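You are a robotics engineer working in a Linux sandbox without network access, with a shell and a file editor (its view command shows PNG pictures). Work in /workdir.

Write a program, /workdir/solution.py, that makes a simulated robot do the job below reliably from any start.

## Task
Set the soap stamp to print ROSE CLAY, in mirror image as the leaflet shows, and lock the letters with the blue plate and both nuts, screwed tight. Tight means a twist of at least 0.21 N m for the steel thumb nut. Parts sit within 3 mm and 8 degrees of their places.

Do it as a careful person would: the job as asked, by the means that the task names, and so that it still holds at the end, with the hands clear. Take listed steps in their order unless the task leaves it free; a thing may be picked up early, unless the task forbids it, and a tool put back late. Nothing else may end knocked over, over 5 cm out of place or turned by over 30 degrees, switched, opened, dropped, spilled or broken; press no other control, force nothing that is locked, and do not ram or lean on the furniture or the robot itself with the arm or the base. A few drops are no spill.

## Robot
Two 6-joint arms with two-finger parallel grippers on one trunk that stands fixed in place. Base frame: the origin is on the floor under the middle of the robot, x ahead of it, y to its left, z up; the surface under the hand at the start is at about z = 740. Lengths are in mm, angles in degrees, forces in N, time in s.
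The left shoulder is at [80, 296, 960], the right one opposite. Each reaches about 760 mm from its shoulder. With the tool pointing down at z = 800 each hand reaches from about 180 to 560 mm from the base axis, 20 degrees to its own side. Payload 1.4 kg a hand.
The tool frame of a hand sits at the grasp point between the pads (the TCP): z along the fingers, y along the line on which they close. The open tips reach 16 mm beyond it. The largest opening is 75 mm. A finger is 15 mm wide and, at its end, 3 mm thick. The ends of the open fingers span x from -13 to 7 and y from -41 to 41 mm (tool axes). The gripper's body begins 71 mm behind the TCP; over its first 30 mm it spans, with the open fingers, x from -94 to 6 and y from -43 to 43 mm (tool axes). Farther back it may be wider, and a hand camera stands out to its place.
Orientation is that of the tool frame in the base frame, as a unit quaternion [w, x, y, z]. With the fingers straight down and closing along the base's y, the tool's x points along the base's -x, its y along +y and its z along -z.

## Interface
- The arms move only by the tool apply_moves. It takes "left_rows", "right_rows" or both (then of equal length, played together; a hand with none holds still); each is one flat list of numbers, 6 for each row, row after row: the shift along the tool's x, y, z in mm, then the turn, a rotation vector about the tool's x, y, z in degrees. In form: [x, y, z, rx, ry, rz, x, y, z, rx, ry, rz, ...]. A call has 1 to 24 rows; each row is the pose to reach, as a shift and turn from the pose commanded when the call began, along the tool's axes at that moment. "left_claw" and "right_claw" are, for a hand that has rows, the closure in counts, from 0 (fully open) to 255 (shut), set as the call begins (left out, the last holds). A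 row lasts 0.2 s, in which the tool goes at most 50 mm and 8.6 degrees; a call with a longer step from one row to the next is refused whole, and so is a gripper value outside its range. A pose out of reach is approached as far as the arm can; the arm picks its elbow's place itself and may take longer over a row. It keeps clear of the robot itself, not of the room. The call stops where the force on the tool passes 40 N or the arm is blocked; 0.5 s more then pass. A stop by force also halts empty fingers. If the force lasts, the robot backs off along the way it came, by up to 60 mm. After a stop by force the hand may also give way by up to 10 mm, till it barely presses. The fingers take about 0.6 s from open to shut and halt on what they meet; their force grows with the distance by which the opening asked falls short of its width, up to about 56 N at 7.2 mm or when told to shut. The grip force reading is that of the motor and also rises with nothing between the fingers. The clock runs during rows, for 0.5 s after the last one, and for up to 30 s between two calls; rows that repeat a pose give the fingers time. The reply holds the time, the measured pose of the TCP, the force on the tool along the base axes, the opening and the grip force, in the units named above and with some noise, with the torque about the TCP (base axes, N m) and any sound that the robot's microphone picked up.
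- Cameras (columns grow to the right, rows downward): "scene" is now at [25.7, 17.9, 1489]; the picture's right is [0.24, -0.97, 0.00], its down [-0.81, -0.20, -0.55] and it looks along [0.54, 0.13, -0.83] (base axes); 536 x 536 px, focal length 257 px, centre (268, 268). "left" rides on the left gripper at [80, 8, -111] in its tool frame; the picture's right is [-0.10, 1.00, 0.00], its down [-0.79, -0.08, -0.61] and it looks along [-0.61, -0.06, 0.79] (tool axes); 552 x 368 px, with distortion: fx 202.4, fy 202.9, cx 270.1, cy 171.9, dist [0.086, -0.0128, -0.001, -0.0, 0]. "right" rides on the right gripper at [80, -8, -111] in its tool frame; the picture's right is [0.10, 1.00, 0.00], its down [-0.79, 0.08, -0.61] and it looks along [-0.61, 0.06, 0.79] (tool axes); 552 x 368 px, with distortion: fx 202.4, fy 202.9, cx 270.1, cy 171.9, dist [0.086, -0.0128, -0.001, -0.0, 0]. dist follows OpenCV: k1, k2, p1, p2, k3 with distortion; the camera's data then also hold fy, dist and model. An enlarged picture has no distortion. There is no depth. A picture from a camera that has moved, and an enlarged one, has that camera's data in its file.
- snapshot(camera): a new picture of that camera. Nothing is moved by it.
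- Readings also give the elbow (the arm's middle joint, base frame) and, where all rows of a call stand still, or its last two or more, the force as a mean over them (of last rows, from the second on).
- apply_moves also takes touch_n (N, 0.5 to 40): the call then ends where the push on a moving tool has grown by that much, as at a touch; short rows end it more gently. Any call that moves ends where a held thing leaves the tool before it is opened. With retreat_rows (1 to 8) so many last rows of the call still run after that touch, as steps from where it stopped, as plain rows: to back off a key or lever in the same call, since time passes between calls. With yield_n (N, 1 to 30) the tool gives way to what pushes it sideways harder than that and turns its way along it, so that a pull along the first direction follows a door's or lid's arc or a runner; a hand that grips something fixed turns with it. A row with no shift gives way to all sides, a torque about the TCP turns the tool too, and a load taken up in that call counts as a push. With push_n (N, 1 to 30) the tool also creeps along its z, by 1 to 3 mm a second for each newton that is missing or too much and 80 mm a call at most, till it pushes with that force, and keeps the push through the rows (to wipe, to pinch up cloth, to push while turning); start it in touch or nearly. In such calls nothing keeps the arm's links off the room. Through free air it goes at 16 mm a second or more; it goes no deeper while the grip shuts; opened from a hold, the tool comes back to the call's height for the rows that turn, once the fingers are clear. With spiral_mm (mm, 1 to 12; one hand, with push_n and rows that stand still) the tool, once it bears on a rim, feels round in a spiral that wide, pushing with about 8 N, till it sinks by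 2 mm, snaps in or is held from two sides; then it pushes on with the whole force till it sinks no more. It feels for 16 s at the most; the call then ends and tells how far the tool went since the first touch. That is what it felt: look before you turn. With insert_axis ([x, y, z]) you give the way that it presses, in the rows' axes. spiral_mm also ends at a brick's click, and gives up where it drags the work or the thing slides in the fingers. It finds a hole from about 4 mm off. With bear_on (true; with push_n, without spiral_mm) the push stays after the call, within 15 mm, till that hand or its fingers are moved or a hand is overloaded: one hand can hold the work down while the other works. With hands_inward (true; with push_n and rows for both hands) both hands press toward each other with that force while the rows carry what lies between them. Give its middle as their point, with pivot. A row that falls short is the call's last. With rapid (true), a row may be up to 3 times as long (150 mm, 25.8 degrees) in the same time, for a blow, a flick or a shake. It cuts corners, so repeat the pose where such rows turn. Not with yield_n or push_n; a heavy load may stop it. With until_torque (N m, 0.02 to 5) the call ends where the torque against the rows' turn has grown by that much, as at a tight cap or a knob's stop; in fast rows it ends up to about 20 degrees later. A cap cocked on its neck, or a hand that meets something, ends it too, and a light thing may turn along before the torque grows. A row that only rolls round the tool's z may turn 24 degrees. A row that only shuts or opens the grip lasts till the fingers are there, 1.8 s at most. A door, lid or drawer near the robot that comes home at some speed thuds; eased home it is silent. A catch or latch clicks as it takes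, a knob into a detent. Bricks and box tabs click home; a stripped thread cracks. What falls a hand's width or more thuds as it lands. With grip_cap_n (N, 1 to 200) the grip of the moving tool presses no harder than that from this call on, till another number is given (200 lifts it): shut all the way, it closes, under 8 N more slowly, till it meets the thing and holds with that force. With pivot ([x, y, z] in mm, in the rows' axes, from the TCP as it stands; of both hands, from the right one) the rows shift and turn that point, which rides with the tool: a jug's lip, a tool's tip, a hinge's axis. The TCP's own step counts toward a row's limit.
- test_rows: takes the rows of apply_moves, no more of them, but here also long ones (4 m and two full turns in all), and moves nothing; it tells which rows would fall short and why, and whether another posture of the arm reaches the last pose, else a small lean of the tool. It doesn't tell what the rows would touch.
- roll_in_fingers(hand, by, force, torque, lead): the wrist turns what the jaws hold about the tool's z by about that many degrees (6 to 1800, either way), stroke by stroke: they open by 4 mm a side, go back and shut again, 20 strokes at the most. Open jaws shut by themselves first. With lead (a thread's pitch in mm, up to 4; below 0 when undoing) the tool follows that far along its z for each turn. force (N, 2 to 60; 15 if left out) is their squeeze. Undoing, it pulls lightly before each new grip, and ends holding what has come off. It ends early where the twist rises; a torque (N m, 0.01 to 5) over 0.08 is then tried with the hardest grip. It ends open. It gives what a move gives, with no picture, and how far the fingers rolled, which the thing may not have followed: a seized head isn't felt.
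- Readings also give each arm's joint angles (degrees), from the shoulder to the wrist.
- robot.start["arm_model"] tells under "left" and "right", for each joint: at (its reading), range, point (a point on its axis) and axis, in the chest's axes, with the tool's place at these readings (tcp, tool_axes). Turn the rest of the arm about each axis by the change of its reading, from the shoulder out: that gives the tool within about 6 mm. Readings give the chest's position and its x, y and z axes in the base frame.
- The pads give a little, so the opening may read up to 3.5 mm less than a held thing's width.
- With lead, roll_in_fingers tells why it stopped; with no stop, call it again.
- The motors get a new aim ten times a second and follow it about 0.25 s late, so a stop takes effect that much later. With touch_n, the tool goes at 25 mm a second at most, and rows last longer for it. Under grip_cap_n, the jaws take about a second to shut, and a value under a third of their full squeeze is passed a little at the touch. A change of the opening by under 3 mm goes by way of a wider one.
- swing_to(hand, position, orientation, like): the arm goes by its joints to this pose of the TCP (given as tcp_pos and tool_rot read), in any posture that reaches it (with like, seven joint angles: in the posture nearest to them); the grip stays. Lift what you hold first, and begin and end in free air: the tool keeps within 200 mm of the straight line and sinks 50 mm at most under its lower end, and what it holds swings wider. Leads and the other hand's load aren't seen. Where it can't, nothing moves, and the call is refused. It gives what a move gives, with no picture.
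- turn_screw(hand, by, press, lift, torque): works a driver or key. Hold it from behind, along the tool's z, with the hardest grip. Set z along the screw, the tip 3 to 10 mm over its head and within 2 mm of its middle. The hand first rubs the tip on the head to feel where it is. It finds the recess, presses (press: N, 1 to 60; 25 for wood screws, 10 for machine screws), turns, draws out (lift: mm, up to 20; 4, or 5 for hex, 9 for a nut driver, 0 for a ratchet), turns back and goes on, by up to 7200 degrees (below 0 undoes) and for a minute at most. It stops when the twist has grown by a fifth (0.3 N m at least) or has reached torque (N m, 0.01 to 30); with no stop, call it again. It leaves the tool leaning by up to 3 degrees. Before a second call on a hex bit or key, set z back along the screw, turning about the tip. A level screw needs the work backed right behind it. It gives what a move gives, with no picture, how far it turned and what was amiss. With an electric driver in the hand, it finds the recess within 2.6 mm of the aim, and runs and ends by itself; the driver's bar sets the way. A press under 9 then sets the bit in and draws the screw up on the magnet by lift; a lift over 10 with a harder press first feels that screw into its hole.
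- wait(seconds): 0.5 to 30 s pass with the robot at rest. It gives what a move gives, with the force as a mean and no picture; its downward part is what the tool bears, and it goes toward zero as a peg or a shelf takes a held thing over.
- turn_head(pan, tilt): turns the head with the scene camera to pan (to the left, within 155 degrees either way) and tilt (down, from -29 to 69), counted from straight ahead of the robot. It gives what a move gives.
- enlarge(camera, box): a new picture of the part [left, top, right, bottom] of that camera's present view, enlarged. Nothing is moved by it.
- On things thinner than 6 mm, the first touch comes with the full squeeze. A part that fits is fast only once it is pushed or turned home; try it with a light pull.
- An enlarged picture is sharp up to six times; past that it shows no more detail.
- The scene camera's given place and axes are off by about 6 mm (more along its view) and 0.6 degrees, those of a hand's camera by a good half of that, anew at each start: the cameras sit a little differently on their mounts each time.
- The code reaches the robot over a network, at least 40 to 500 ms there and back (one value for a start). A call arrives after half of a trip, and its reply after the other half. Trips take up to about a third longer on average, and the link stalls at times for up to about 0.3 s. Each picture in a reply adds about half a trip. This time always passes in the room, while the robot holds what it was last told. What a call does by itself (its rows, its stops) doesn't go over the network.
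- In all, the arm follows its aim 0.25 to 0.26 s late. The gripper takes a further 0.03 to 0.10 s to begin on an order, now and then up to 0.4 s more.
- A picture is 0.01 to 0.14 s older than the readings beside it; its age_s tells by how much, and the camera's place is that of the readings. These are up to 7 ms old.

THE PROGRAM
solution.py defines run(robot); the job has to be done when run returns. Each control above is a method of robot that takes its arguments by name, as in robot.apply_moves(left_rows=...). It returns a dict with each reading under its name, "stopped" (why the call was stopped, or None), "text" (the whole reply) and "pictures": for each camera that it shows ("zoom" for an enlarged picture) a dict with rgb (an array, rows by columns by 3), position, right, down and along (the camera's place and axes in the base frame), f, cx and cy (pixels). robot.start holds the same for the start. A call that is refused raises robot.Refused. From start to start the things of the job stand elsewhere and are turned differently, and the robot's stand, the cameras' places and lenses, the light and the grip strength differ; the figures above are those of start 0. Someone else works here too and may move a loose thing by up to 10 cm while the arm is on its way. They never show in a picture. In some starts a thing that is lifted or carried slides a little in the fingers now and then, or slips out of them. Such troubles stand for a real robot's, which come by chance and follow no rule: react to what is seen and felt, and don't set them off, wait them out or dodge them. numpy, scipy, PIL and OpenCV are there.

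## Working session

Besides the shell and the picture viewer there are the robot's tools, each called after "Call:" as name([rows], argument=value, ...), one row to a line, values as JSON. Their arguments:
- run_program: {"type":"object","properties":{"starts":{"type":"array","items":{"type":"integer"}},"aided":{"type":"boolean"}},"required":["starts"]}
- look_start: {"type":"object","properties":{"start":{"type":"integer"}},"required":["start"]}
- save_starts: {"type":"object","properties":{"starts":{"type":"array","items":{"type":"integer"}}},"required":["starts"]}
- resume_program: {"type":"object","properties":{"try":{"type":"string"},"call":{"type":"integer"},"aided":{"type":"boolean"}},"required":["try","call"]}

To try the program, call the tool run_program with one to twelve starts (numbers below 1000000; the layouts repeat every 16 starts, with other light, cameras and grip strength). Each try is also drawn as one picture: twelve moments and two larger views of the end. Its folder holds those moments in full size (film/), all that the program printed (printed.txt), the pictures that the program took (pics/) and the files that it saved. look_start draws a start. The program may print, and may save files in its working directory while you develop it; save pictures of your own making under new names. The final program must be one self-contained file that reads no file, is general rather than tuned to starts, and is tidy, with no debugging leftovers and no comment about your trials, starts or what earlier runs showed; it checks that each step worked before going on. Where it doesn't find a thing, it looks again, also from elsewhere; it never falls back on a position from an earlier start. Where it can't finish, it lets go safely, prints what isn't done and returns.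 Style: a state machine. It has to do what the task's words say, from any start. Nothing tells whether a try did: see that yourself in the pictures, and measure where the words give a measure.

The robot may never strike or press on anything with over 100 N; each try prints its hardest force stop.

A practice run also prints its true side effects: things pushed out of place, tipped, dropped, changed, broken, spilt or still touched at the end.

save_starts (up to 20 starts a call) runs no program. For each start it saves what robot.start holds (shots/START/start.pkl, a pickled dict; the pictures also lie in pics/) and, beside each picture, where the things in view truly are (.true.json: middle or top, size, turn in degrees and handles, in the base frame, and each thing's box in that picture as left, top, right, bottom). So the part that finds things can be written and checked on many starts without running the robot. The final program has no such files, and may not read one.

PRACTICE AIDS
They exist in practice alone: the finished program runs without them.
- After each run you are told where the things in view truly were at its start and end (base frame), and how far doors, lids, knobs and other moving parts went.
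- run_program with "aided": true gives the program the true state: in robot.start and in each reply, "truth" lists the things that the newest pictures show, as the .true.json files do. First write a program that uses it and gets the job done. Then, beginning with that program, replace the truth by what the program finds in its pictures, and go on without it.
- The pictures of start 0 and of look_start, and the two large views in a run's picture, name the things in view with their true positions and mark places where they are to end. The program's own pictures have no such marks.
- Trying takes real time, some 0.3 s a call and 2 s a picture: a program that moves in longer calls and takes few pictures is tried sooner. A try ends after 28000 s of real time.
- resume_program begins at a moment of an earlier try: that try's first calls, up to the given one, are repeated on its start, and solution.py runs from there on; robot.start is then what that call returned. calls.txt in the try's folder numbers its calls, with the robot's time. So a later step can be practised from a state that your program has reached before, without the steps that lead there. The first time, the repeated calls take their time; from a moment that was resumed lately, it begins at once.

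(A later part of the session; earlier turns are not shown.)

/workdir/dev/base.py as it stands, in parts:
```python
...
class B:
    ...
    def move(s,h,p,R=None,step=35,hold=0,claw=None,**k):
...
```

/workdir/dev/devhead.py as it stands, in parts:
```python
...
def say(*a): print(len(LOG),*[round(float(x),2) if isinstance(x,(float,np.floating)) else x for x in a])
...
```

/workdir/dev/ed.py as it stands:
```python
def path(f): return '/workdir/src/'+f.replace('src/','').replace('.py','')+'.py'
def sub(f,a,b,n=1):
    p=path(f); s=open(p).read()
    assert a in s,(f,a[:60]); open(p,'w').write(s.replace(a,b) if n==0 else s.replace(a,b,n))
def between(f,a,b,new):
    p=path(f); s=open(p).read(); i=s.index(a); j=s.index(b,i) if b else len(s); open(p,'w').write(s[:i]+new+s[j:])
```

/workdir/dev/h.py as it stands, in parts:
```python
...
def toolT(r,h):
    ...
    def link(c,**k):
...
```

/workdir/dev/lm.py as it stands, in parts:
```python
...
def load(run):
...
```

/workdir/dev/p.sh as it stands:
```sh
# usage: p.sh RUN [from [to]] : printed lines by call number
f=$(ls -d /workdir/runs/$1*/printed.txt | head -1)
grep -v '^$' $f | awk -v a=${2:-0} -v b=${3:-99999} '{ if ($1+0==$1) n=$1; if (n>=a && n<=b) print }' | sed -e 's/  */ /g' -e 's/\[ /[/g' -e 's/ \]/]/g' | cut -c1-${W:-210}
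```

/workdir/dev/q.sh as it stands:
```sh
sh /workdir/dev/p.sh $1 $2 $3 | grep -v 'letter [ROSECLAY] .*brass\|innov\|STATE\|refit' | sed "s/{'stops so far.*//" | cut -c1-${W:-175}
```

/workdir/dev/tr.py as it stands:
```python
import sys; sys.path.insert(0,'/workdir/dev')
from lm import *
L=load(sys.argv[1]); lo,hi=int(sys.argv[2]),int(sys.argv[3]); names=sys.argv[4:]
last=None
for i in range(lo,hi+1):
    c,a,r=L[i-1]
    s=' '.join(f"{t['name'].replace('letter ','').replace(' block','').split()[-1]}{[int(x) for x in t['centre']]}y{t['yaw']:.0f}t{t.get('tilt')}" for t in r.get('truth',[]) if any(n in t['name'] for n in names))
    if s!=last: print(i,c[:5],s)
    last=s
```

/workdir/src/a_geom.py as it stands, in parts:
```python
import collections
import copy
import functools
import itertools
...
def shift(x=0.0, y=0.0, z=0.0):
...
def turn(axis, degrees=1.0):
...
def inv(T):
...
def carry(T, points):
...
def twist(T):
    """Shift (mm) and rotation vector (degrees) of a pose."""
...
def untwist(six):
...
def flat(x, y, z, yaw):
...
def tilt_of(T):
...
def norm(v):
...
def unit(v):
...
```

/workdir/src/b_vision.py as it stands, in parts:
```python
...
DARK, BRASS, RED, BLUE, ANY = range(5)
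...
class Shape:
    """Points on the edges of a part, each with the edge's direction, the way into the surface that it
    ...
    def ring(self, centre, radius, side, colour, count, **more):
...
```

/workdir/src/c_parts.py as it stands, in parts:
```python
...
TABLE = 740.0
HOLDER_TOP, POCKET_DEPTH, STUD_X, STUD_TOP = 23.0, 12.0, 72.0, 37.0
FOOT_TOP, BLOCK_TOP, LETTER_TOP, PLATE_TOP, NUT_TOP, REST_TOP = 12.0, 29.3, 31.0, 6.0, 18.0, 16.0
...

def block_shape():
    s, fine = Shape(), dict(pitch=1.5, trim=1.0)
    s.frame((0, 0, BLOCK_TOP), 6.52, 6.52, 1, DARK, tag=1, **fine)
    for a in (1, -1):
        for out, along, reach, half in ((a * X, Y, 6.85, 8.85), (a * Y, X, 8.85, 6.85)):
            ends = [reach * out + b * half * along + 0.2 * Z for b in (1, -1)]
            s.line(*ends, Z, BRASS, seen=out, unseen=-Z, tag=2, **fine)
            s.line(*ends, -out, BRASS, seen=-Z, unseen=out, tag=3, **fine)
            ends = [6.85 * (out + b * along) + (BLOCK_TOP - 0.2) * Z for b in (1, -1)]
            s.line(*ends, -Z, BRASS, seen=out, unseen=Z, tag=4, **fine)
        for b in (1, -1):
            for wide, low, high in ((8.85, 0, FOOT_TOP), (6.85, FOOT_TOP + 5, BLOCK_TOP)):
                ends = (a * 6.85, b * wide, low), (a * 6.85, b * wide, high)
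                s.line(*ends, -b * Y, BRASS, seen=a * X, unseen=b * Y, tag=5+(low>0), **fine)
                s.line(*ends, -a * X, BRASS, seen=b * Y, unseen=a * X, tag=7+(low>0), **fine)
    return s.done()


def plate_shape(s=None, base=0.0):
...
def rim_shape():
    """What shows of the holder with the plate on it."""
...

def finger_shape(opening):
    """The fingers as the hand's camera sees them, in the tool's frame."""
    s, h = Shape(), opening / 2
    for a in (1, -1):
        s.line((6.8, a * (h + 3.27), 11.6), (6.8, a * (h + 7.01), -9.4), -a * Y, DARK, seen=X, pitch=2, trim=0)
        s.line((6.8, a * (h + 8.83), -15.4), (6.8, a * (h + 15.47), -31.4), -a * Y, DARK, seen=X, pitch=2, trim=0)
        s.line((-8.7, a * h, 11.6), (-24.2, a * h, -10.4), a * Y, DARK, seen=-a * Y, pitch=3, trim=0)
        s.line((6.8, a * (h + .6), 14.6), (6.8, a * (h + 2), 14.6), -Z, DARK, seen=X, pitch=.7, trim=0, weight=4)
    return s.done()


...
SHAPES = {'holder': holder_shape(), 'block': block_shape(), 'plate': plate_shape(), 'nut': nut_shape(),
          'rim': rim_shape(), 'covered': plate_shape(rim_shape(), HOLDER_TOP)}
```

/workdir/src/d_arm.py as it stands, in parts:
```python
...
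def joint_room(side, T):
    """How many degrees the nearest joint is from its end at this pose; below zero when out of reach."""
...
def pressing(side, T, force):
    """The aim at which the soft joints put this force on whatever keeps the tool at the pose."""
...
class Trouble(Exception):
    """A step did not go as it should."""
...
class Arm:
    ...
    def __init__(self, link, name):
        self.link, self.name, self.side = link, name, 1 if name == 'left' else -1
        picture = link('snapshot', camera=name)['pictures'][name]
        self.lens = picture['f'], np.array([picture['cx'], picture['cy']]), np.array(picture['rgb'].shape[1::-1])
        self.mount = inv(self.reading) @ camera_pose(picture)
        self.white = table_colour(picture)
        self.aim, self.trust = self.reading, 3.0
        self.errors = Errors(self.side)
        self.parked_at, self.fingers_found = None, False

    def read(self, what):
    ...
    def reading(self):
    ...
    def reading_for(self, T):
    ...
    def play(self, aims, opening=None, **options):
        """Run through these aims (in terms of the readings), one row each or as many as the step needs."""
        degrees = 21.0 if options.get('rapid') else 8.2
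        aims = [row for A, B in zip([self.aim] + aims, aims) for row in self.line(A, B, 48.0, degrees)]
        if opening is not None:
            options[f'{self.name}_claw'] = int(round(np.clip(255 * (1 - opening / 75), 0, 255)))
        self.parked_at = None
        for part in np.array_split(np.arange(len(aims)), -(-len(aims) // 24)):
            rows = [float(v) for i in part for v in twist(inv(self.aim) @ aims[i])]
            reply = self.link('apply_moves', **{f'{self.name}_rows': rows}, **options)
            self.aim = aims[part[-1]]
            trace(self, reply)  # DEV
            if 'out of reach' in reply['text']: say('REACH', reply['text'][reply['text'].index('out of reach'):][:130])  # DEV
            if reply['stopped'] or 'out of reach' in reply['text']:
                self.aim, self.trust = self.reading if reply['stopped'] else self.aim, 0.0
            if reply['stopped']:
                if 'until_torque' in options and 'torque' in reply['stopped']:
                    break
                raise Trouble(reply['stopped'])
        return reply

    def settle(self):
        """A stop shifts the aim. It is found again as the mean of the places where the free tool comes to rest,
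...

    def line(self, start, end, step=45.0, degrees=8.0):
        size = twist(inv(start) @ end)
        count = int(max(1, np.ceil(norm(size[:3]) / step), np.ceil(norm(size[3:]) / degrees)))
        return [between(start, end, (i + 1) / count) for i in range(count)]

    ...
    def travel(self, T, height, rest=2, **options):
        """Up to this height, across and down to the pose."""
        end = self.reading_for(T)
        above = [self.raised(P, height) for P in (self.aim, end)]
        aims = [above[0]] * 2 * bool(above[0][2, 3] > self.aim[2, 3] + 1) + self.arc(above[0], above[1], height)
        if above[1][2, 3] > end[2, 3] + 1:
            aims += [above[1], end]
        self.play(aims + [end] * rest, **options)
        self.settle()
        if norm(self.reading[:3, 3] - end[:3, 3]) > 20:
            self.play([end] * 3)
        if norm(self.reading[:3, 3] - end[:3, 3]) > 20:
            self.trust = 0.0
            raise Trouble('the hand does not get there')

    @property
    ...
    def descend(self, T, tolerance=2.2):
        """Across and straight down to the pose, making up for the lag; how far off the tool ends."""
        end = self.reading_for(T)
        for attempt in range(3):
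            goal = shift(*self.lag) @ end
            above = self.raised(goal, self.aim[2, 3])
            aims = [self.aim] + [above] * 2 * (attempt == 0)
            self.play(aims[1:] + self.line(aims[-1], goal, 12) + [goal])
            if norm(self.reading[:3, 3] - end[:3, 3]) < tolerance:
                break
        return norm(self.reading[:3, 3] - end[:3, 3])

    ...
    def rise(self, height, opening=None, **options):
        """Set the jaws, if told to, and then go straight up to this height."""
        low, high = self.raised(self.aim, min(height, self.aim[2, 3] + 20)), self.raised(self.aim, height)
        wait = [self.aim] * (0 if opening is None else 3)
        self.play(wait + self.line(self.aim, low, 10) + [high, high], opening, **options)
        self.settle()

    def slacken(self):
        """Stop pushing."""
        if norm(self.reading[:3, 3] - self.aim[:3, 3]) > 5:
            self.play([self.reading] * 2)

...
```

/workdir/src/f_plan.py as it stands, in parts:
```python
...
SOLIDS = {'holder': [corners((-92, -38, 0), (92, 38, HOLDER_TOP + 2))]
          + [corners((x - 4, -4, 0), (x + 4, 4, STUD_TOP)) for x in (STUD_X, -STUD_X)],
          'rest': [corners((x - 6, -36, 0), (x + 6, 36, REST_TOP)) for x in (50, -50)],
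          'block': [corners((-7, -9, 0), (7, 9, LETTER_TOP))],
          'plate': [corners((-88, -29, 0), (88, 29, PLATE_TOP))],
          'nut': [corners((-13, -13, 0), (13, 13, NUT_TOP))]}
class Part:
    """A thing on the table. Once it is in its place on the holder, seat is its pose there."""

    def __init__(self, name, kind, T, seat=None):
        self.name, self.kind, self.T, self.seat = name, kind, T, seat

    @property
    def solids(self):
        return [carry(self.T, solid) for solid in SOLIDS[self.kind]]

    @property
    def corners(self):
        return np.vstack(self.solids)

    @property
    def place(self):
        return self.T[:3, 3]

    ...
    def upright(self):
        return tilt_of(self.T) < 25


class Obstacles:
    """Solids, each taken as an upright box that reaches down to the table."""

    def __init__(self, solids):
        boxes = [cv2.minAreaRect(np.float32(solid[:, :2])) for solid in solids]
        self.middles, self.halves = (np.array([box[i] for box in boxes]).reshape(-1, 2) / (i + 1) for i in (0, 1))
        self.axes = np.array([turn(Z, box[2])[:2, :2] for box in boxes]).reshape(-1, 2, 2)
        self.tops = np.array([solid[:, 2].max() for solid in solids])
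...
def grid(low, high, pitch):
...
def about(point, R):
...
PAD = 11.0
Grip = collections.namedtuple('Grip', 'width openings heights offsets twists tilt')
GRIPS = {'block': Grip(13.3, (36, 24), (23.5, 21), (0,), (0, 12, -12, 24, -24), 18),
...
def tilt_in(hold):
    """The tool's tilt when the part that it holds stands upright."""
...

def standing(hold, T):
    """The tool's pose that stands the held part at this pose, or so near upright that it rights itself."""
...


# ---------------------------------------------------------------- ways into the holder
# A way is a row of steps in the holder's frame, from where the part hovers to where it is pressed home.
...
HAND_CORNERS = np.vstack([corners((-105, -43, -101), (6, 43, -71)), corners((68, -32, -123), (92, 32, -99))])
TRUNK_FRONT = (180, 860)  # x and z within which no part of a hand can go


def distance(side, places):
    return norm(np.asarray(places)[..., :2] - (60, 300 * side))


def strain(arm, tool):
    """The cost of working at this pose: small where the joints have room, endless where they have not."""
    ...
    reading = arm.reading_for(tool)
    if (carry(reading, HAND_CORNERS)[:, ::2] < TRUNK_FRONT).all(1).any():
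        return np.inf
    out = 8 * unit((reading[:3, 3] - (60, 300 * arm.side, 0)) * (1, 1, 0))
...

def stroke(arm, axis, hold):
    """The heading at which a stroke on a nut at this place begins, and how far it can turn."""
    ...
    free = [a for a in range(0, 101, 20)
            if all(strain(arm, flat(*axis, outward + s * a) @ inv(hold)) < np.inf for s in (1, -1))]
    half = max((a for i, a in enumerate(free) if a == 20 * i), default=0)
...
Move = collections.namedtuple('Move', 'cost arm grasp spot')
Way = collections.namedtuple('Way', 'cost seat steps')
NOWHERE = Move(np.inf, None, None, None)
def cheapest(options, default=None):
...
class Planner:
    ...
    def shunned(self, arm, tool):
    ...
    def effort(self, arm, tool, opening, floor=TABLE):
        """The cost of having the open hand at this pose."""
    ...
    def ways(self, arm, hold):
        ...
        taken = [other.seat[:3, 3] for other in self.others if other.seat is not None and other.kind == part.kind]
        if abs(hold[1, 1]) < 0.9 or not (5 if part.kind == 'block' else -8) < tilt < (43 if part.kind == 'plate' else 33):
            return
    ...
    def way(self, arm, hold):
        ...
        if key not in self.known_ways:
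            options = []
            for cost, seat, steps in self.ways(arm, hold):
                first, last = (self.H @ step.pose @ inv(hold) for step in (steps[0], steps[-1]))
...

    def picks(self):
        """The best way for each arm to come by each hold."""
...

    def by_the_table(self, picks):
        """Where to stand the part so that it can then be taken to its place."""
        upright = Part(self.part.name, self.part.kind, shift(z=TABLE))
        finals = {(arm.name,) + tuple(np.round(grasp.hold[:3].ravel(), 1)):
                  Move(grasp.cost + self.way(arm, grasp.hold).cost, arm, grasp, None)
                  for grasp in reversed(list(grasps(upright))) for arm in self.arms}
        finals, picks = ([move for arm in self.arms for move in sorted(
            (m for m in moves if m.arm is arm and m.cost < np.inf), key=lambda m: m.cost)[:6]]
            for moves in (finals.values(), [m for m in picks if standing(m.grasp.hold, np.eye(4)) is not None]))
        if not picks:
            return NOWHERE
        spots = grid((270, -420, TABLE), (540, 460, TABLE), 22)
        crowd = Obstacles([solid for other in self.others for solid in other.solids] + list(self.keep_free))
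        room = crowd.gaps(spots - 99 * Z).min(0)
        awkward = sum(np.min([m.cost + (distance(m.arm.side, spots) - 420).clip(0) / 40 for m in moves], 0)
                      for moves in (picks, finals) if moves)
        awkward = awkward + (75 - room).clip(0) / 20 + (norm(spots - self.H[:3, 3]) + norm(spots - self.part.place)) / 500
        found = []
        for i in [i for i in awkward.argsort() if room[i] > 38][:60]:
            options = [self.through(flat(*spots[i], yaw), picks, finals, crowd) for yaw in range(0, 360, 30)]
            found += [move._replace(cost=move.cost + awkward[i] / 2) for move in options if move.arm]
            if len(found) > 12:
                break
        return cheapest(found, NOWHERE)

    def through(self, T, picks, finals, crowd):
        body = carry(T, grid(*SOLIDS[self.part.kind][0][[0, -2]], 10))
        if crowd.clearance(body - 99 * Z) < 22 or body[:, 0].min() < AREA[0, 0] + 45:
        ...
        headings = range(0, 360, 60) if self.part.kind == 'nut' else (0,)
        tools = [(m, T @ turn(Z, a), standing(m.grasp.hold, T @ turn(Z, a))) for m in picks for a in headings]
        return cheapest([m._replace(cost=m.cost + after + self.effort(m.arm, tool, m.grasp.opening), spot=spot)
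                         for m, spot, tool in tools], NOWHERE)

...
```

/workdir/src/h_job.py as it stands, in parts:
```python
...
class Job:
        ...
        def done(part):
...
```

```bash
cd /workdir; W=190 sh dev/q.sh 023_start24 222 243 | grep -v "sight\|held"; python3 dev/tr.py 023_start24 222 243 keeper holder;  W=190 sh dev/q.sh 023_start31 240 260| grep  "hover\|SUNK\|n2[34]"; python3 dev/tr.py 023_start31 243 259 keeper holder
```

```text
229 432.4s r n6 {} [431. -124.1 809.3] err [-6.2 -2.2 -3.7] [-0.7 1.3 -0.1] F [0. 0.3 -0.1] op 57.3 
229 hover est-plan [-0.4 -0.1 -2.2] true-est [3.2 -1.1 0.2] tilt 21/21
230 438.0s r n24 {} [430.6 -123.9 796.5] err [4.1 9.4 13.2] [1.8 -1.4 0.6] F [-5.1 -0.6 9.3] op 57.3 
231 443.3s r n23 {} [442.8 -126.1 792.] err [18.5 10.9 34.5] [3.3 -4.1 0.5] F [-7.2 -3. 17.] op 56.9 
231 SUNK [3.22 -0.99 16.32 0.25 -0.65 0.18]
232 444.5s r n2 {} [443.4 -126.6 793.3] err [0.6 -0.4 1.2] [0.4 0. -0.1] F [1.5 -0.5 2.1] op 56.9 
233 446.0s r n4 {} [437.8 -127.9 821.6] err [-5.2 -2.1 -6.1] [-0.2 1.3 -0.1] F [0.3 -0.6 -2.6] op 56.9 
233 MOVE plate right 1.85 tilt 37.09 None
234 448.6s r n9 {} [395.2 -108.9 830.6] err [-0.8 -1.9 -0.4] [-0.8 -0.1 0.1] F [0.3 -0.2 0.5] op 56.9 
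237 451.5s r n6 {} [450.5 -136.1 810.] err [1.2 -2.5 -1.] [-1.1 -0.1 0.1] F [-0.8 -0.3 0.2] op 56.9 
237 hover est-plan [0.3 -2.2 -1.] true-est [-1.4 -0.2 0.] tilt 22/21
238 457.0s r n24 {} [448.4 -134.5 796.8] err [16.8 2.1 14.6] [1.5 -3.6 -0.6] F [8. -1.6 3.] op 56.9 
239 462.4s r n23 {} [437.4 -129.7 779.6] err [18.7 10.1 22.7] [3.2 -3.8 0.4] F [-1. -1.9 9.3] op 56.9 
239 SUNK [0.7 2.15 4.18 0.61 -0.29 0.05]
240 463.5s r n2 {} [437.9 -129.5 780.2] err [0.5 0.2 0.5] [0.4 -0. -0.1] F [0.3 0.1 -0.4] op 56.9 
241 465.8s r n7 {'right_claw': 10} [437.4 -129.8 825.] err [-0.1 -0.4 0.5] [0.4 0.1 -0.] F [-0.2 -0.2 -1.2] op 72.2 
242 468.2s r n8 {'right_claw': 255} [445.3 -118.2 817.3] err [0.4 0.3 2.7] [0.3 -0.3 -0.] F [-4.4 -2.6 -0.] op 0.0 
222 enlar holder[449, -121, 759]y65t0 plate[475, -144, 810]y-115t16
223 wait holder[449, -121, 759]y65t0 plate[485, -140, 819]y-115t18
224 enlar holder[449, -121, 759]y65t0 plate[487, -140, 820]y-115t18
228 enlar holder[449, -121, 759]y65t0 plate[487, -140, 821]y-115t18
229 apply holder[449, -121, 759]y65t0 plate[445, -116, 800]y-115t21
230 apply holder[449, -121, 759]y65t0 plate[443, -113, 788]y-115t21
231 apply holder[449, -121, 759]y65t0 plate[454, -116, 784]y-115t1
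232 apply holder[449, -121, 759]y65t0 plate[454, -116, 784]y-115t2
233 apply holder[449, -121, 759]y65t0 plate[448, -119, 811]y-115t3
234 apply holder[449, -121, 759]y65t0 plate[402, -97, 821]y-114t21
237 apply holder[449, -121, 759]y65t0 plate[457, -126, 801]y-115t21
238 apply holder[449, -121, 759]y65t0 plate[457, -125, 788]y-116t21
239 apply holder[449, -121, 759]y65t0 plate[448, -120, 771]y-115t1
241 apply holder[449, -121, 759]y65t0 plate[448, -120, 768]y-115t0
246 hover est-plan [-0.9 2.4 -0.] true-est [-0.7 2.7 2.1] tilt 21/22
247 441.6s r n24 {} [369.5 38.2 795.8] err [14.9 2.9 15.4] [1.6 -2.7 -1.] F [-1.4 -4.1 4.9] op 57.0 
248 447.0s r n23 {} [368.3 48.9 794.6] err [18.3 15.5 42.] [3.6 -4.9 -0.4] F [-2.5 -4.7 13.3] op 57.0 
248 SUNK [3.4 -0.47 18.19 -0.32 -0.92 -0.08]
254 hover est-plan [-0.3 -0.7 0.9] true-est [-1.4 -1.3 -3.9] tilt 21/21
255 461.5s r n24 {} [364. 58.6 800.9] err [6.2 15.3 21.8] [2.9 -2.7 0.8] F [2.5 9.4 3.2] op 57.0 
256 466.9s r n23 {} [364. 48. 780.4] err [13.9 16.2 28.1] [3.4 -3.7 -0.4] F [-2.8 -4. 7.5] op 57.0 
256 SUNK [-2.46 -0.33 3.99 -0.24 0.44 -0.06]
243 apply holder[381, 60, 759]y-163t0 plate[359, 106, 819]y-162t21
246 apply holder[381, 60, 759]y-163t0 plate[386, 49, 804]y-163t22
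247 apply holder[381, 60, 759]y-163t0 plate[388, 51, 788]y-164t22
248 apply holder[381, 60, 759]y-163t0 plate[387, 60, 785]y-164t0
249 apply holder[381, 60, 759]y-163t0 plate[387, 60, 785]y-163t0
250 apply holder[381, 60, 759]y-163t0 plate[382, 55, 812]y-163t1
251 apply holder[381, 60, 759]y-163t0 plate[394, 9, 817]y-164t20
254 apply holder[381, 60, 759]y-163t0 plate[380, 69, 799]y-163t21
255 apply holder[381, 60, 759]y-163t0 plate[380, 69, 788]y-162t21
256 apply holder[381, 60, 759]y-163t0 plate[381, 61, 770]y-163t0
258 apply holder[381, 60, 759]y-163t0 plate[381, 61, 766]y-163t0
```

```bash
cd /workdir; W=170 sh dev/q.sh 023_start20 334 344 | grep -v SURVEY; W=170 sh dev/q.sh 023_start20 355 361; python3 dev/tr.py 023_start20 334 361 nut | tail -5; W=170 sh dev/q.sh 023_start31 346 352; python3 dev/tr.py 023_start31 340 353 nut | tail -4; python3 dev/lm.py 023_start20 2 552 337 344
```

```text
334 680.1s l n7 {'left_claw': 112} [436.9 -9.6 834.8] err [-2.4 0.2 -3.4] [0.3 0.1 0.] F [0.2 0.1 -0.4] op 42.6 
335 sight holder 8 0.91 155 [2.2 0.03 -0.98 1.29 -1.4 -0.6]
335 stud -72.0 0.94 0.0 [0.48 0.31 -0.04]
336 684.6s l n16 {'left_claw': 112} [327.8 -4.4 861.2] err [3. -0.6 2.1] [0.1 0.4 -0.3] F [5.6 -4.5 0.] op 42.6 
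337 688.3s l n15 {'left_claw': 112} [300. -48.9 834.1] err [3.6 0.5 5.4] [-0.7 -0.2 -0.5] F [0.6 -0.6 1.6] op 42.6 
338 sight holder 12 0.97 163 [0.02 2.28 1.26 1.89 0.14 -0.02]
339 690.9s l n7 {} [296.4 -50.5 794.] err [-0.6 -0.3 0.9] [0.1 -0.1 0.1] F [0.3 -0.4 0.7] op 42.6 
340 693.8s l n14 {'rapid': True, 'grip_cap_n': 30, 'until_torque': 0.3, 'left_claw': 255} [298.3 -49.6 793.3] err [-2. 1.6 0.5] [2.2 8.9 168.8] F [2.3 -1.1 0.3] op 28.5 s
340 STROKE 0 [0.06, 0.03, -0.19] [-1.45 0.47 -0.5 0.68 0.46 179.02]
341 695.5s l n5 {'grip_cap_n': 200, 'left_claw': 255} [298.2 -49.5 793.2] err [0.6 -0.2 -0.1] [-0. -0. 3.5] F [-0.3 -1. 0.2] op 28.2 
341 TWIST [0.3, 0.03, 0.42]
342 697.9s l n7 {'left_claw': 112} [297.9 -49.6 835.7] err [0.3 0. -2.7] [0.2 0.2 0.9] F [2.1 -1.5 0.] op 42.2 
343 sight holder 8 0.9 139 [5.16 0.52 1.05 0.83 1.11 0.26]
343 stud 72.0 0.86 0.0 [-0.2 -0.3 6.01]
check_nut: the nut is not seen down on the plate
344 700.7s l n7 {'left_claw': 78} [298.5 -47.4 848.5] err [-0.8 2. -1.4] [0.2 0.4 -0.1] F [2.1 -2.7 -1.5] op 52.3 
355 plate 0.67 [-1.56 0.44 20.27 0.54 0.12 179.95]
355 stud 72.0 0.85 0.0 [0.53 0.06 -1.32]
355 stud -72.0 0.76 0.0 [-0.02 0.01 0.25]
355 SURVEY holder(371,-29,740,-165) plate*(371,-29,763,-165) rest(484,-160,740,61) R*(348,-53,751,-165) O*(366,-48,751,-165) S*(384,-43,751,-165) E*(403,-38,751,-165) C*(
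356 714.8s l n18 {'left_claw': 112} [300.5 -52.8 831.9] err [0.5 -3.8 3.2] [-0.5 -0.1 -0.4] F [0.8 -1.8 0.9] op 42.0 
357 sight holder 12 0.97 156 [1.36 0.68 1.41 1.38 0.06 0.09]
358 717.4s l n7 {} [298.9 -48.3 796.6] err [-0.3 -2.1 5.2] [-0.6 -0.2 -0.3] F [-0.3 -0.3 0.] op 42.0 
359 718.6s l n2 {} [297.7 -47.9 791.8] err [-2.2 -0.9 3.2] [-0.2 0.1 -0.3] F [-1.6 1.8 0.8] op 42.0 
360 721.4s l n14 {'rapid': True, 'grip_cap_n': 30, 'until_torque': 0.3, 'left_claw': 255} [311.3 -53.3 797.6] err [9. -3.3 4.9] [-1.7 8.8 141.1] F [2.5 1.3 -1.3] op 20.2 
360 STROKE 0 [-0.1, -0.12, -0.15] [-11.12 9.99 3.91 3.13 -2.38 151.54]
tighten: the jaws have lost the nut
361 723.7s l n7 {'left_claw': 152} [304.6 -50. 848.5] err [-7.3 3.6 -1.6] [1.4 1.9 -0.5] F [-0.3 0.7 -1.1] op 30.6 
334 apply nut[440, -12, 778]y24t0 nut[301, -49, 778]y160t0
340 apply nut[440, -12, 778]y24t0 nut[301, -49, 778]y159t0
341 apply nut[440, -12, 778]y24t0 nut[301, -49, 778]y158t0
360 apply nut[440, -12, 778]y24t0 nut[301, -49, 778]y157t0
346 742.6s l n14 {'rapid': True, 'grip_cap_n': 30, 'until_torque': 0.3, 'left_claw': 255} [441.1 73.3 791.7] err [0.8 0.9 -2.1] [-0.1 0.3 0.8] F [-0.2 -0.2 -0.7] op 28.3 
346 STROKE 9 [-0.06, 0.12, 0.19] [-0.86 -0.63 -2.08 -0.08 -0.29 32.49]
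347 746.3s l n13 {'rapid': True, 'left_claw': 112} [438.3 69.9 792.] err [-0.1 0.7 -1.9] [0.2 0.1 -0.] F [6.9 -3.8 -1.8] op 42.1 
348 750.1s l n14 {'rapid': True, 'grip_cap_n': 30, 'until_torque': 0.3, 'left_claw': 255} [449.6 67.8 792.8] err [9.4 -1.9 0.6] [-7.1 3.8 128.7] F [9.5 -3.3 -0.2] op 25.3
348 STROKE 10 [0.05, 0.1, -0.11] [-12.02 7.43 -0.94 3.75 -1.63 160.8]
349 751.9s l n5 {'grip_cap_n': 200, 'left_claw': 255} [450.1 67.4 792.3] err [0.2 1.3 -0.5] [-0. 0.1 1.1] F [-3.2 1. -0.2] op 24.6 
349 TWIST [0.06, -0.04, 0.2]
350 753.7s l n5 {'grip_cap_n': 200, 'left_claw': 255} [450.2 66.9 792.2] err [0.3 1.7 -0.6] [-0.1 0. 2.2] F [-3.3 1.3 0.4] op 24.4 
350 TWIST [0.28, -0.04, 0.28]
351 755.4s l n5 {'grip_cap_n': 200, 'left_claw': 255} [459.3 64.8 794.8] err [9.4 0.5 2.2] [-0.4 -2. 1.2] F [-2.5 2.9 -0.3] op 0.0 stopped in row 5 (left hand): the held 
tighten: stopped in row 5 (left hand): the held thing left the tool; the commanded pose is now the measured one
352 757.9s l n7 {'left_claw': 221} [456.7 65.2 846.] err [-2.7 0.5 -3.9] [0.2 1.3 -0.] F [1.1 0.2 -0.4] op 9.9 
342 apply nut[312, 39, 778]y-143t0 nut[450, 82, 779]y144t0
344 apply nut[312, 39, 778]y-143t0 nut[450, 82, 779]y-56t0
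346 apply nut[312, 39, 778]y-143t0 nut[450, 82, 778]y124t0
348 apply nut[312, 39, 778]y-143t0 nut[450, 82, 778]y115t0Traceback (most recent call last):
  File "/workdir/dev/lm.py", line 21, in <module>
    mont([pic(L,i)['rgb'] for i in idx],idx,cols=int(sys.argv[2]),w=int(sys.argv[3]) or None)
          ~~~^^^^^
  File "/workdir/dev/lm.py", line 7, in pic
    p=list(L[i-1][2]['pictures'].values())[0]
      ~~~~~~~~~~~~~~~~~~~~~~~~~~~~~~~~~~~~^^^
IndexError: list index out of range
```

View /tmp/a.png

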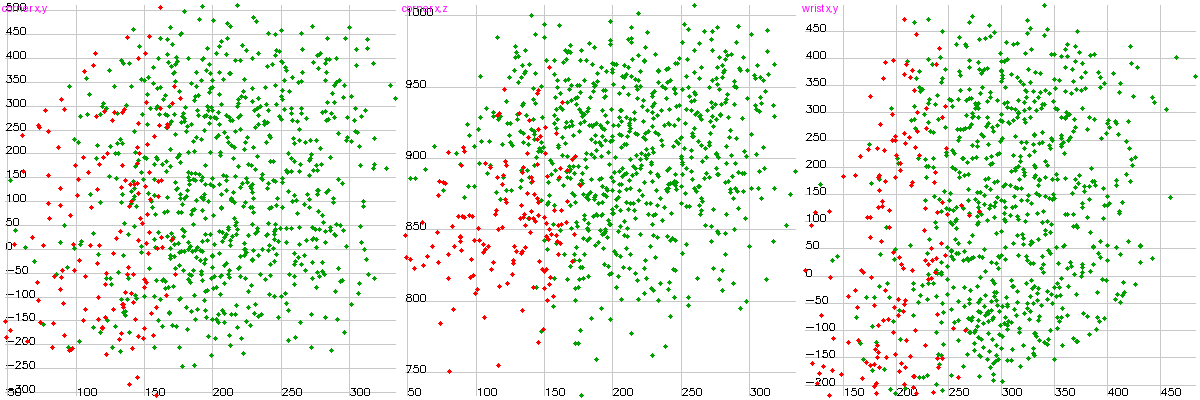

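```bash
cd /workdir; W=150 sh dev/q.sh 023_start25 45 73 | grep "DRAG\| n[0-9]* {}" | sed 's/op .*//' ; python3 dev/tr.py 023_start25 45 73 holder; W=150 sh dev/q.sh 023_start18 20 50 | grep "DRAG\| n[0-9]* {}" | sed 's/op .*//' ; python3 dev/tr.py 023_start18 20 50 holder
```

```text
48 69.1s l n6 {} [447. 114.8 781.7] err [1.8 -0.6 1.7] [-0.3 -0.6 0.3] F [-1.3 0.6 1.8] 
50 72.2s l n6 {} [438.4 138.7 781.1] err [67.7 -44.3 9.6] [-9.5 -15.4 0.7] F [6.6 -7.1 1.8] 
50 DRAG [-6.65 7.47 0.] [-12.59 -0.92 0.] [-0.18 -2.7 0.51] -0.93
51 73.8s l n5 {} [422.5 160.1 780.1] err [93.8 -52.3 5.8] [-10.7 -20.9 0.] F [13.4 -9.2 0.1] 
51 DRAG [-8.66 7.32 0.] [-23.4 8. 0.] [-1.34 -5.33 0.15] -2.04
52 75.8s l n5 {} [395.4 186.9 780.6] err [122.1 -61.5 -0.3] [-13.7 -27.1 -0.3] F [1.4 -0.8 1.7] 
67 91.8s l n6 {} [400. 187. 784.4] err [0.7 0.8 5.3] [-0.1 -0.7 0.2] F [-0.3 -0.3 1.] 
68 92.8s l n2 {} [396.3 187.3 780.4] err [-0.3 1.4 3.9] [0.1 -0.4 0.2] F [-0.2 -0.1 -0.5] 
70 96.1s l n7 {} [386.7 192.2 778.8] err [88.7 -35.6 3.2] [-7.5 -19.6 0.5] F [15.2 -8.4 0.7] 
70 DRAG [-9.12 4.1 0.] [-16.87 7. 0.] [-1.48 -4.09 0.64] -3.34
71 98.2s l n5 {} [348.4 207.9 779.7] err [108.4 -43.4 -1.2] [-9.2 -24.1 0.4] F [-0.8 0.5 0.9] 
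45 enlar holder[528, 111, 759]y2t0
50 apply holder[523, 121, 759]y-5t0
51 apply holder[509, 133, 759]y-11t0
52 apply holder[475, 156, 759]y-18t0
70 apply holder[473, 157, 759]y-19t0
71 apply holder[430, 175, 759]y-20t0
23 24.5s l n6 {} [541.9 137.8 783.6] err [0.6 -1. 3.] [-0. -0.3 0.3] F [1.1 -1. 0.9] 
24 25.6s l n2 {} [540.2 136.8 780.4] err [0.3 -0.5 1.5] [-0. -0.3 0.1] F [1.8 0.6 0.3] 
26 29.2s l n7 {} [504.8 138.3 778.6] err [66.5 -22.3 13.5] [-5.1 -15. -2.3] F [9.5 -3.5 1.9] 
26 DRAG [-9.79 2.05 0.] [6. 4.21 0.] [-0.29 1.25 -0.54] -3.08
27 30.9s l n5 {} [477.5 139.9 778.7] err [74.2 -32.7 11.6] [-7.4 -16.5 -2.2] F [10.1 -4.6 1.1] 
27 DRAG [-8.83 2.72 0.] [-6.35 10.86 0.] [-2.13 -1.59 -1.09] -3.1
28 32.7s l n5 {} [445. 143.1 778.7] err [90.8 -47.6 9.4] [-10.7 -19.9 -2.] F [11.3 -7.2 1.] 
28 DRAG [-9.85 4.46 0.] [-13.23 15.83 0.] [-3.5 -3.08 -1.22] -3.14
29 34.9s l n5 {} [409.3 152.5 779.6] err [113.1 -60.5 6.1] [-13.9 -24.6 -1.1] F [0.5 -1.9 2.6] 
44 53.2s l n6 {} [412.9 148.6 782.6] err [0.4 -0.4 2.5] [-0.1 -0.5 0.2] F [0.7 -0.5 0.1] 
46 56.7s l n6 {} [408.7 155.2 781.2] err [77.2 -57.6 9.6] [-12.4 -16.7 -1.7] F [9.1 -10.3 -0.1] 
46 DRAG [-6.69 7.43 0.] [-16.47 15.73 0.] [-3.23 -3.89 -0.61] -0.71
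47 58.5s l n5 {} [378.7 186.6 779.6] err [97.3 -65.4 4.1] [-15. -20.9 -1.6] F [13.1 -13.6 -0.2] 
47 DRAG [-9.33 9.95 0.] [-13.28 14.15 0.] [-3.35 -3.46 -0.51] -2.25
48 60.3s l n3 {} [364.3 201.9 781.4] err [114.5 -72.5 1.4] [-17.2 -24.5 -1.5] F [-0.2 -0.6 2.7] 
20 enlar holder[526, 64, 759]y-93t0
26 apply holder[509, 65, 759]y-82t0
27 apply holder[494, 67, 759]y-72t0
28 apply holder[475, 74, 759]y-62t0
29 apply holder[446, 93, 759]y-53t0
47 apply holder[422, 124, 759]y-50t0
48 apply holder[404, 145, 759]y-49t0
```

```bash
cd /workdir; cat > /tmp/t.py <<'EOF'
import sys,re; sys.path.insert(0,'/workdir/dev')
from h import *
for d in sorted(glob.glob('/workdir/runs/023*')):
    run=os.path.basename(d); L=load(run); S=pickle.load(open(d+'/start.pkl','rb'))
    out=[]
    for h in ('left','right'):
        A=toolT(S,h); E=[]
        for c,a,r in L:
            if c!='apply_moves' or h+'_rows' not in a: continue
            if r['stopped'] or 'out of reach' in r['text']: break
            A=A@untwist(np.array(a[h+'_rows'][-6:])); T=toolT(r,h)
            if A[2,3]>812 and r[h+'_joint angles'][3]>70: E.append(np.r_[T[:3,3]-A[:3,3],twist(T@inv(A))[3:]])
        if len(E)>5: out.append(f"{h[0]} n{len(E)} {np.mean(E,0).round(1)} sd {np.std(E,0)[:3].round(1)}")
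    print(run[-2:],*out)
EOF
python3 /tmp/t.py
```

```text
17
18 r n10 [ 0.5 -1.5 -2.6 -0.1  0.7 -0.5] sd [1.5 1.2 2.6]
19 l n31 [-1.   0.3 -1.6  0.   0.2  0. ] sd [1.5 0.9 2. ]
20 r n9 [-0.2 -1.3 -0.8 -0.2 -0.   0. ] sd [1.2 1.4 2.5]
22 l n6 [ 0.2 -0.7  0.   0.1  0.1 -0. ] sd [2.2 1.2 1.9]
23 l n22 [-0.4 -0.4 -0.5 -0.   0.2  0. ] sd [0.8 1.  1.5] r n14 [-0.3 -0.6 -1.5 -0.2  0.3 -0. ] sd [1.5 1.5 1.9]
24 l n18 [-0.6 -0.1 -0.6  0.1  0.1 -0.1] sd [1.  1.4 2.3] r n36 [-1.8 -1.1 -2.4 -0.1  0.4 -0.1] sd [2.8 1.4 1.9]
25 l n6 [-1.2  0.7 -1.4  0.1  0.2  0. ] sd [1.4 1.4 3.4]
27 r n23 [-2.8  0.1 -4.7 -0.4  0.6 -0.1] sd [1.9 1.9 3.4]
28 l n14 [-0.6  0.3 -1.4  0.1  0.1 -0.1] sd [0.8 1.5 1.6] r n10 [-0.1 -0.5 -1.  -0.2  0.2 -0. ] sd [1.6 1.1 2.3]
29
31 l n41 [-1.7  0.2 -2.2  0.1  0.4 -0. ] sd [5.7 1.  4.3] r n13 [-0.8 -1.6 -1.6 -0.4  0.3 -0.1] sd [1.9 1.8 3. ]
```

```bash
cd /workdir; cat > /tmp/e.py <<'EOF'
import sys; sys.path.insert(0,'/workdir/dev')
from ed import *
# ---- arm
sub('d_arm',"self.aim, self.trust = self.reading, 3.0","self.aim, self.adrift = self.reading, True")
between('d_arm',"            if reply['stopped'] or 'out of reach' in reply['text']:","    def line(self",'''            self.adrift |= bool(reply['stopped']) or 'out of reach' in reply['text']
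            if reply['stopped']:
                self.aim = self.reading
                if 'until_torque' in options and 'torque' in reply['stopped']:
                    break
                raise Trouble(reply['stopped'])
        return reply

    def anchor(self):
        """A stop or a pose out of reach shifts the robot's aim. Set it anew, to where the tool is."""
        self.aim = self.reading
        with contextlib.suppress(self.link.robot.Refused):
            self.adrift = bool(self.link('swing_to', hand=self.name, position=self.read('tcp_pos'),
                                         orientation=self.read('tool_rot'), like=self.read('joint angles'))['stopped'])
        say('   anchor', self.adrift, twist(inv(self.aim) @ self.reading))  # DEV

    def off(self, aim):
        return norm(self.reading[:3, 3] - aim[:3, 3])

''')
between('d_arm',"        self.play(aims + [end] * rest, **options)","    @property\n    def lag",'''        self.play(aims + [end] * rest, **options)
        if self.adrift or self.off(end) > 12:
            self.anchor()
            self.play([end] * 3)
        if self.off(end) > 20:
            raise Trouble('the hand does not get there')

''')
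sub('d_arm',"            if norm(self.reading[:3, 3] - end[:3, 3]) < tolerance:\n                break\n        return norm(self.reading[:3, 3] - end[:3, 3])","            if self.off(end) < tolerance:\n                break\n        return self.off(end)")
sub('d_arm',"[high, high], opening, **options)\n        self.settle()","[high, high], opening, **options)\n        if self.adrift:\n            self.anchor()")
sub('d_arm',"        if norm(self.reading[:3, 3] - self.aim[:3, 3]) > 5:\n            self.play([self.reading] * 2)","        if self.adrift:\n            self.anchor()\n        elif self.off(self.aim) > 5:\n            self.play([self.reading] * 2)")
sub('d_arm',"        self.parked_at = None\n        for part","        self.parked_at = None\n        for part")
sub('a_geom',"import collections\n","import collections\nimport contextlib\n")
# ---- shapes
sub('c_parts',"def block_shape():\n    s, fine = Shape(), dict(pitch=1.5, trim=1.0)\n",'''def block_shape(with_step=False):
    s, fine = Shape(), dict(pitch=1.5, trim=1.0)
''')
sub('c_parts',"            ends = [6.85 * (out + b * along)",'''            if with_step:
                s.line(*(end + (FOOT_TOP - 0.2) * Z for end in ends), -Z, ANY, seen=out, weight=2, **fine)
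            ends = [6.85 * (out + b * along)''')
sub('c_parts',"def finger_shape(",'''def fallen_nut_shape():
    s = Shape()
    for z, face in ((NUT_TOP, Z), (0, -Z)):
        s.ring((0, 0, z), 13.7, 1, ANY, 30, seen=face)
        s.ring((0, 0, z), 4.41, -1, ANY, 12, seen=face)
        for a in range(0, 360, 12):
            before, out, after = (turn(Z, a + d * face[2])[:3, 0] for d in (-6, 0, 6))
            s.line(13.7 * before + z * Z, 13.7 * after + z * Z, -face, ANY, seen=out, unseen=face, trim=0)
            s.line(13.9 * out, 13.9 * out + NUT_TOP * Z, -out, ANY, seen=before + 0.03 * out, unseen=after, pitch=2)
    return s.done()


def finger_shape(''')
sub('c_parts',"          'rim': rim_shape(), 'covered': plate_shape(rim_shape(), HOLDER_TOP)}",'''          'rim': rim_shape(), 'covered': plate_shape(rim_shape(), HOLDER_TOP),
          'fallen block': block_shape(True), 'fallen nut': fallen_nut_shape(), 'fallen plate': plate_shape()}
FALLEN = {'block': [shift(z=height) @ turn(Y, lean) @ turn(Z, roll) @ shift(z=-15) for height, lean, roll in (
              (6.85, 90, 0), (8.45, 96.6, 90), (16, 180, 0), (6.85, 90, 180), (8.45, 96.6, 270))],
          'nut': [shift(z=13.9) @ turn(Y, 90) @ shift(z=-NUT_TOP / 2)], 'plate': []}''')
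# ---- planner
sub('f_plan',"        return tilt_of(self.T) < 25\n",'''        return tilt_of(self.T) < 25

    @property
    def shape(self):
        return SHAPES[self.kind if self.upright else 'fallen ' + self.kind]

    def covers(self, place, margin=0.0):
        """Whether this place lies over the part."""
        return (np.abs(carry(inv(self.T), place)[:2]) < SOLIDS[self.kind][0][-1, :2] + margin).all()
''')
between('f_plan',"Grip = collections","TILTS =",'''Grip = collections.namedtuple('Grip', 'width openings heights offsets twists tilt foot lean')
GRIPS = {'block': Grip(13.3, (36, 24), (23.5, 21), (0,), (0, 12, -12, 24, -24), 18, 8, 20),
         'nut': Grip(28.2, (50, 40), (11, 9), (0,), (0,), 10, 14, 42),
         'plate': Grip(57.5, (75,), (2, 2), (0, 25, -25, 68, -68), (0, 9, -9, 18, -18), 10, 88, 8)}
''')
between('f_plan',"def standing(hold, T):","# ---------------------------------------------------------------- ways into",'''def setting(kind, hold, T):
    """The tool's pose that sets the held part down at this pose, or so near to it that it rights itself."""
    tool, grip = T @ inv(hold), GRIPS[kind]
    lean = np.clip(tilt_in(inv(tool)), -32, 52 if tilt_of(T) < 25 else 46) - tilt_in(inv(tool))
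    if abs(lean) > grip.lean or abs(tool[2, 1]) > 0.4:
        return None
    edge = T[:3, 3] - grip.foot * np.sign(lean) * np.cross(tool[:3, 1], Z)
    return about(edge, turn(tool[:3, 1], -lean)) @ tool


''')
between('f_plan',"TRUNK_FRONT =","def distance(side",'''TRUNK_FRONT = (174, 882)  # x and z within which no part of a hand can go
LAST_RESORT = 8.0


def meets_trunk(reading):
    return (carry(reading, HAND_CORNERS)[:, ::2] < TRUNK_FRONT).all(1).any()


''')
between('f_plan',"    if (carry(reading, HAND_CORNERS)[:, ::2] < TRUNK_FRONT).all(1).any():\n        return np.inf","def stroke(",'''    if meets_trunk(reading):
        return np.inf
    out = unit((reading[:3, 3] - (60, 300 * arm.side, 0)) * (1, 1, 0))
    for spare, cost in ((8, 0.0), (1, LAST_RESORT)):
        room = min(joint_room(arm.side, shift(*(spare * out + up * Z)) @ reading) for up in (0, 25))
        if room > 1.5:
            return cost + max(0.0, 20 - room) ** 2 / 150 + max(0.0, 245 - reading[0, 3]) / 6
    return np.inf


''')
sub('f_plan',"@ inv(hold)) < np.inf for s in (1, -1))]","@ inv(hold)) < LAST_RESORT for s in (1, -1))]")
between('f_plan',"            options = []\n            for cost, seat, steps in self.ways","    def picks(self):",'''            options, best = [], Way(np.inf, None, None)
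            for cost, seat, steps in self.ways(arm, hold):
                first, last = (self.H @ step.pose @ inv(hold) for step in (steps[0], steps[-1]))
                cost += max(strain(arm, first), strain(arm, last)) + self.shunned(arm, first)
                options.append(Way(cost, seat, steps))
            for way in sorted(options, key=lambda way: way.cost):
                if way.cost < best.cost:
                    best = cheapest([best, way._replace(cost=way.cost + 5 * self.hampered(arm, hold, way))], best)
            self.known_ways[key] = best
        return self.known_ways[key]

    def hampered(self, arm, hold, way):
        """Whether the arm lacks the room to push sideways as the way asks."""
        aims = (pressing(arm.side, arm.reading_for(self.H @ P @ inv(hold)), self.H[:3, :3] @ force)
                for P, force in way.steps[::2] if norm(force[:2]) > 3.4)
        return any(meets_trunk(aim) or joint_room(arm.side, aim) < 0.5 for aim in aims)

''')
between('f_plan',"    def by_the_table(self, picks):","        spots = grid(",'''    def by_the_table(self, picks):
        """Where to stand the part so that it can then be taken to its place, or else where to lay it
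        so that it can then be stood up."""
        postures = [np.eye(4)] + ([] if self.part.upright else FALLEN[self.part.kind][:2] + FALLEN[self.part.kind][3:])
        return next((move for posture in postures for move in [self.set_aside(picks, posture)] if move.arm), NOWHERE)

    def set_aside(self, picks, posture):
        kind = self.part.kind
        lying = Part(self.part.name, kind, shift(z=TABLE) @ posture)

        def onward(arm, hold):
            if lying.upright:
                return self.way(arm, hold).cost
            return np.inf if setting(kind, hold, np.eye(4)) is None else 0.0

        finals = {(arm.name,) + tuple(np.round(grasp.hold[:3].ravel(), 1)):
                  Move(grasp.cost + onward(arm, grasp.hold), arm, grasp, None)
                  for grasp in reversed(list(grasps(lying))) for arm in self.arms}
        finals, picks = ([move for arm in self.arms for move in sorted(
            (m for m in moves if m.arm is arm and m.cost < np.inf), key=lambda m: m.cost)[:6]]
            for moves in (finals.values(), [m for m in picks if setting(kind, m.grasp.hold, posture) is not None]))
        if not picks:
            return NOWHERE
''')
sub('f_plan',"options = [self.through(flat(*spots[i], yaw), picks","options = [self.through(flat(*spots[i], yaw) @ posture, picks")
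sub('f_plan',"grid(*SOLIDS[self.part.kind][0][[0, -2]], 10))","grid(*SOLIDS[self.part.kind][0][[0, -1]], 10))")
sub('f_plan',"        tools = [(m, T @ turn(Z, a), standing(m.grasp.hold, T @ turn(Z, a))) for m in picks for a in headings]\n        return cheapest([m._replace(cost=m.cost + after + self.effort(m.arm, tool, m.grasp.opening), spot=spot)\n                         for m, spot, tool in tools], NOWHERE)",
"        tools = [(m, T @ turn(Z, a), setting(self.part.kind, m.grasp.hold, T @ turn(Z, a))) for m in picks for a in headings]\n        return cheapest([m._replace(cost=m.cost + after + self.effort(m.arm, tool, m.grasp.opening), spot=spot)\n                         for m, spot, tool in tools if tool is not None], NOWHERE)")
sub('f_plan',"        if abs(hold[1, 1]) < 0.9 or not (5","        if not part.upright or abs(hold[1, 1]) < 0.9 or not (5")
EOF
python3 /tmp/e.py; grep -n "not part.upright or abs" src/f_plan.py
```

```text
259:        if not part.upright or abs(hold[1, 1]) < 0.9 or not (5 if part.kind == 'block' else -8) < tilt < (43 if part.kind == 'plate' else 33):
```

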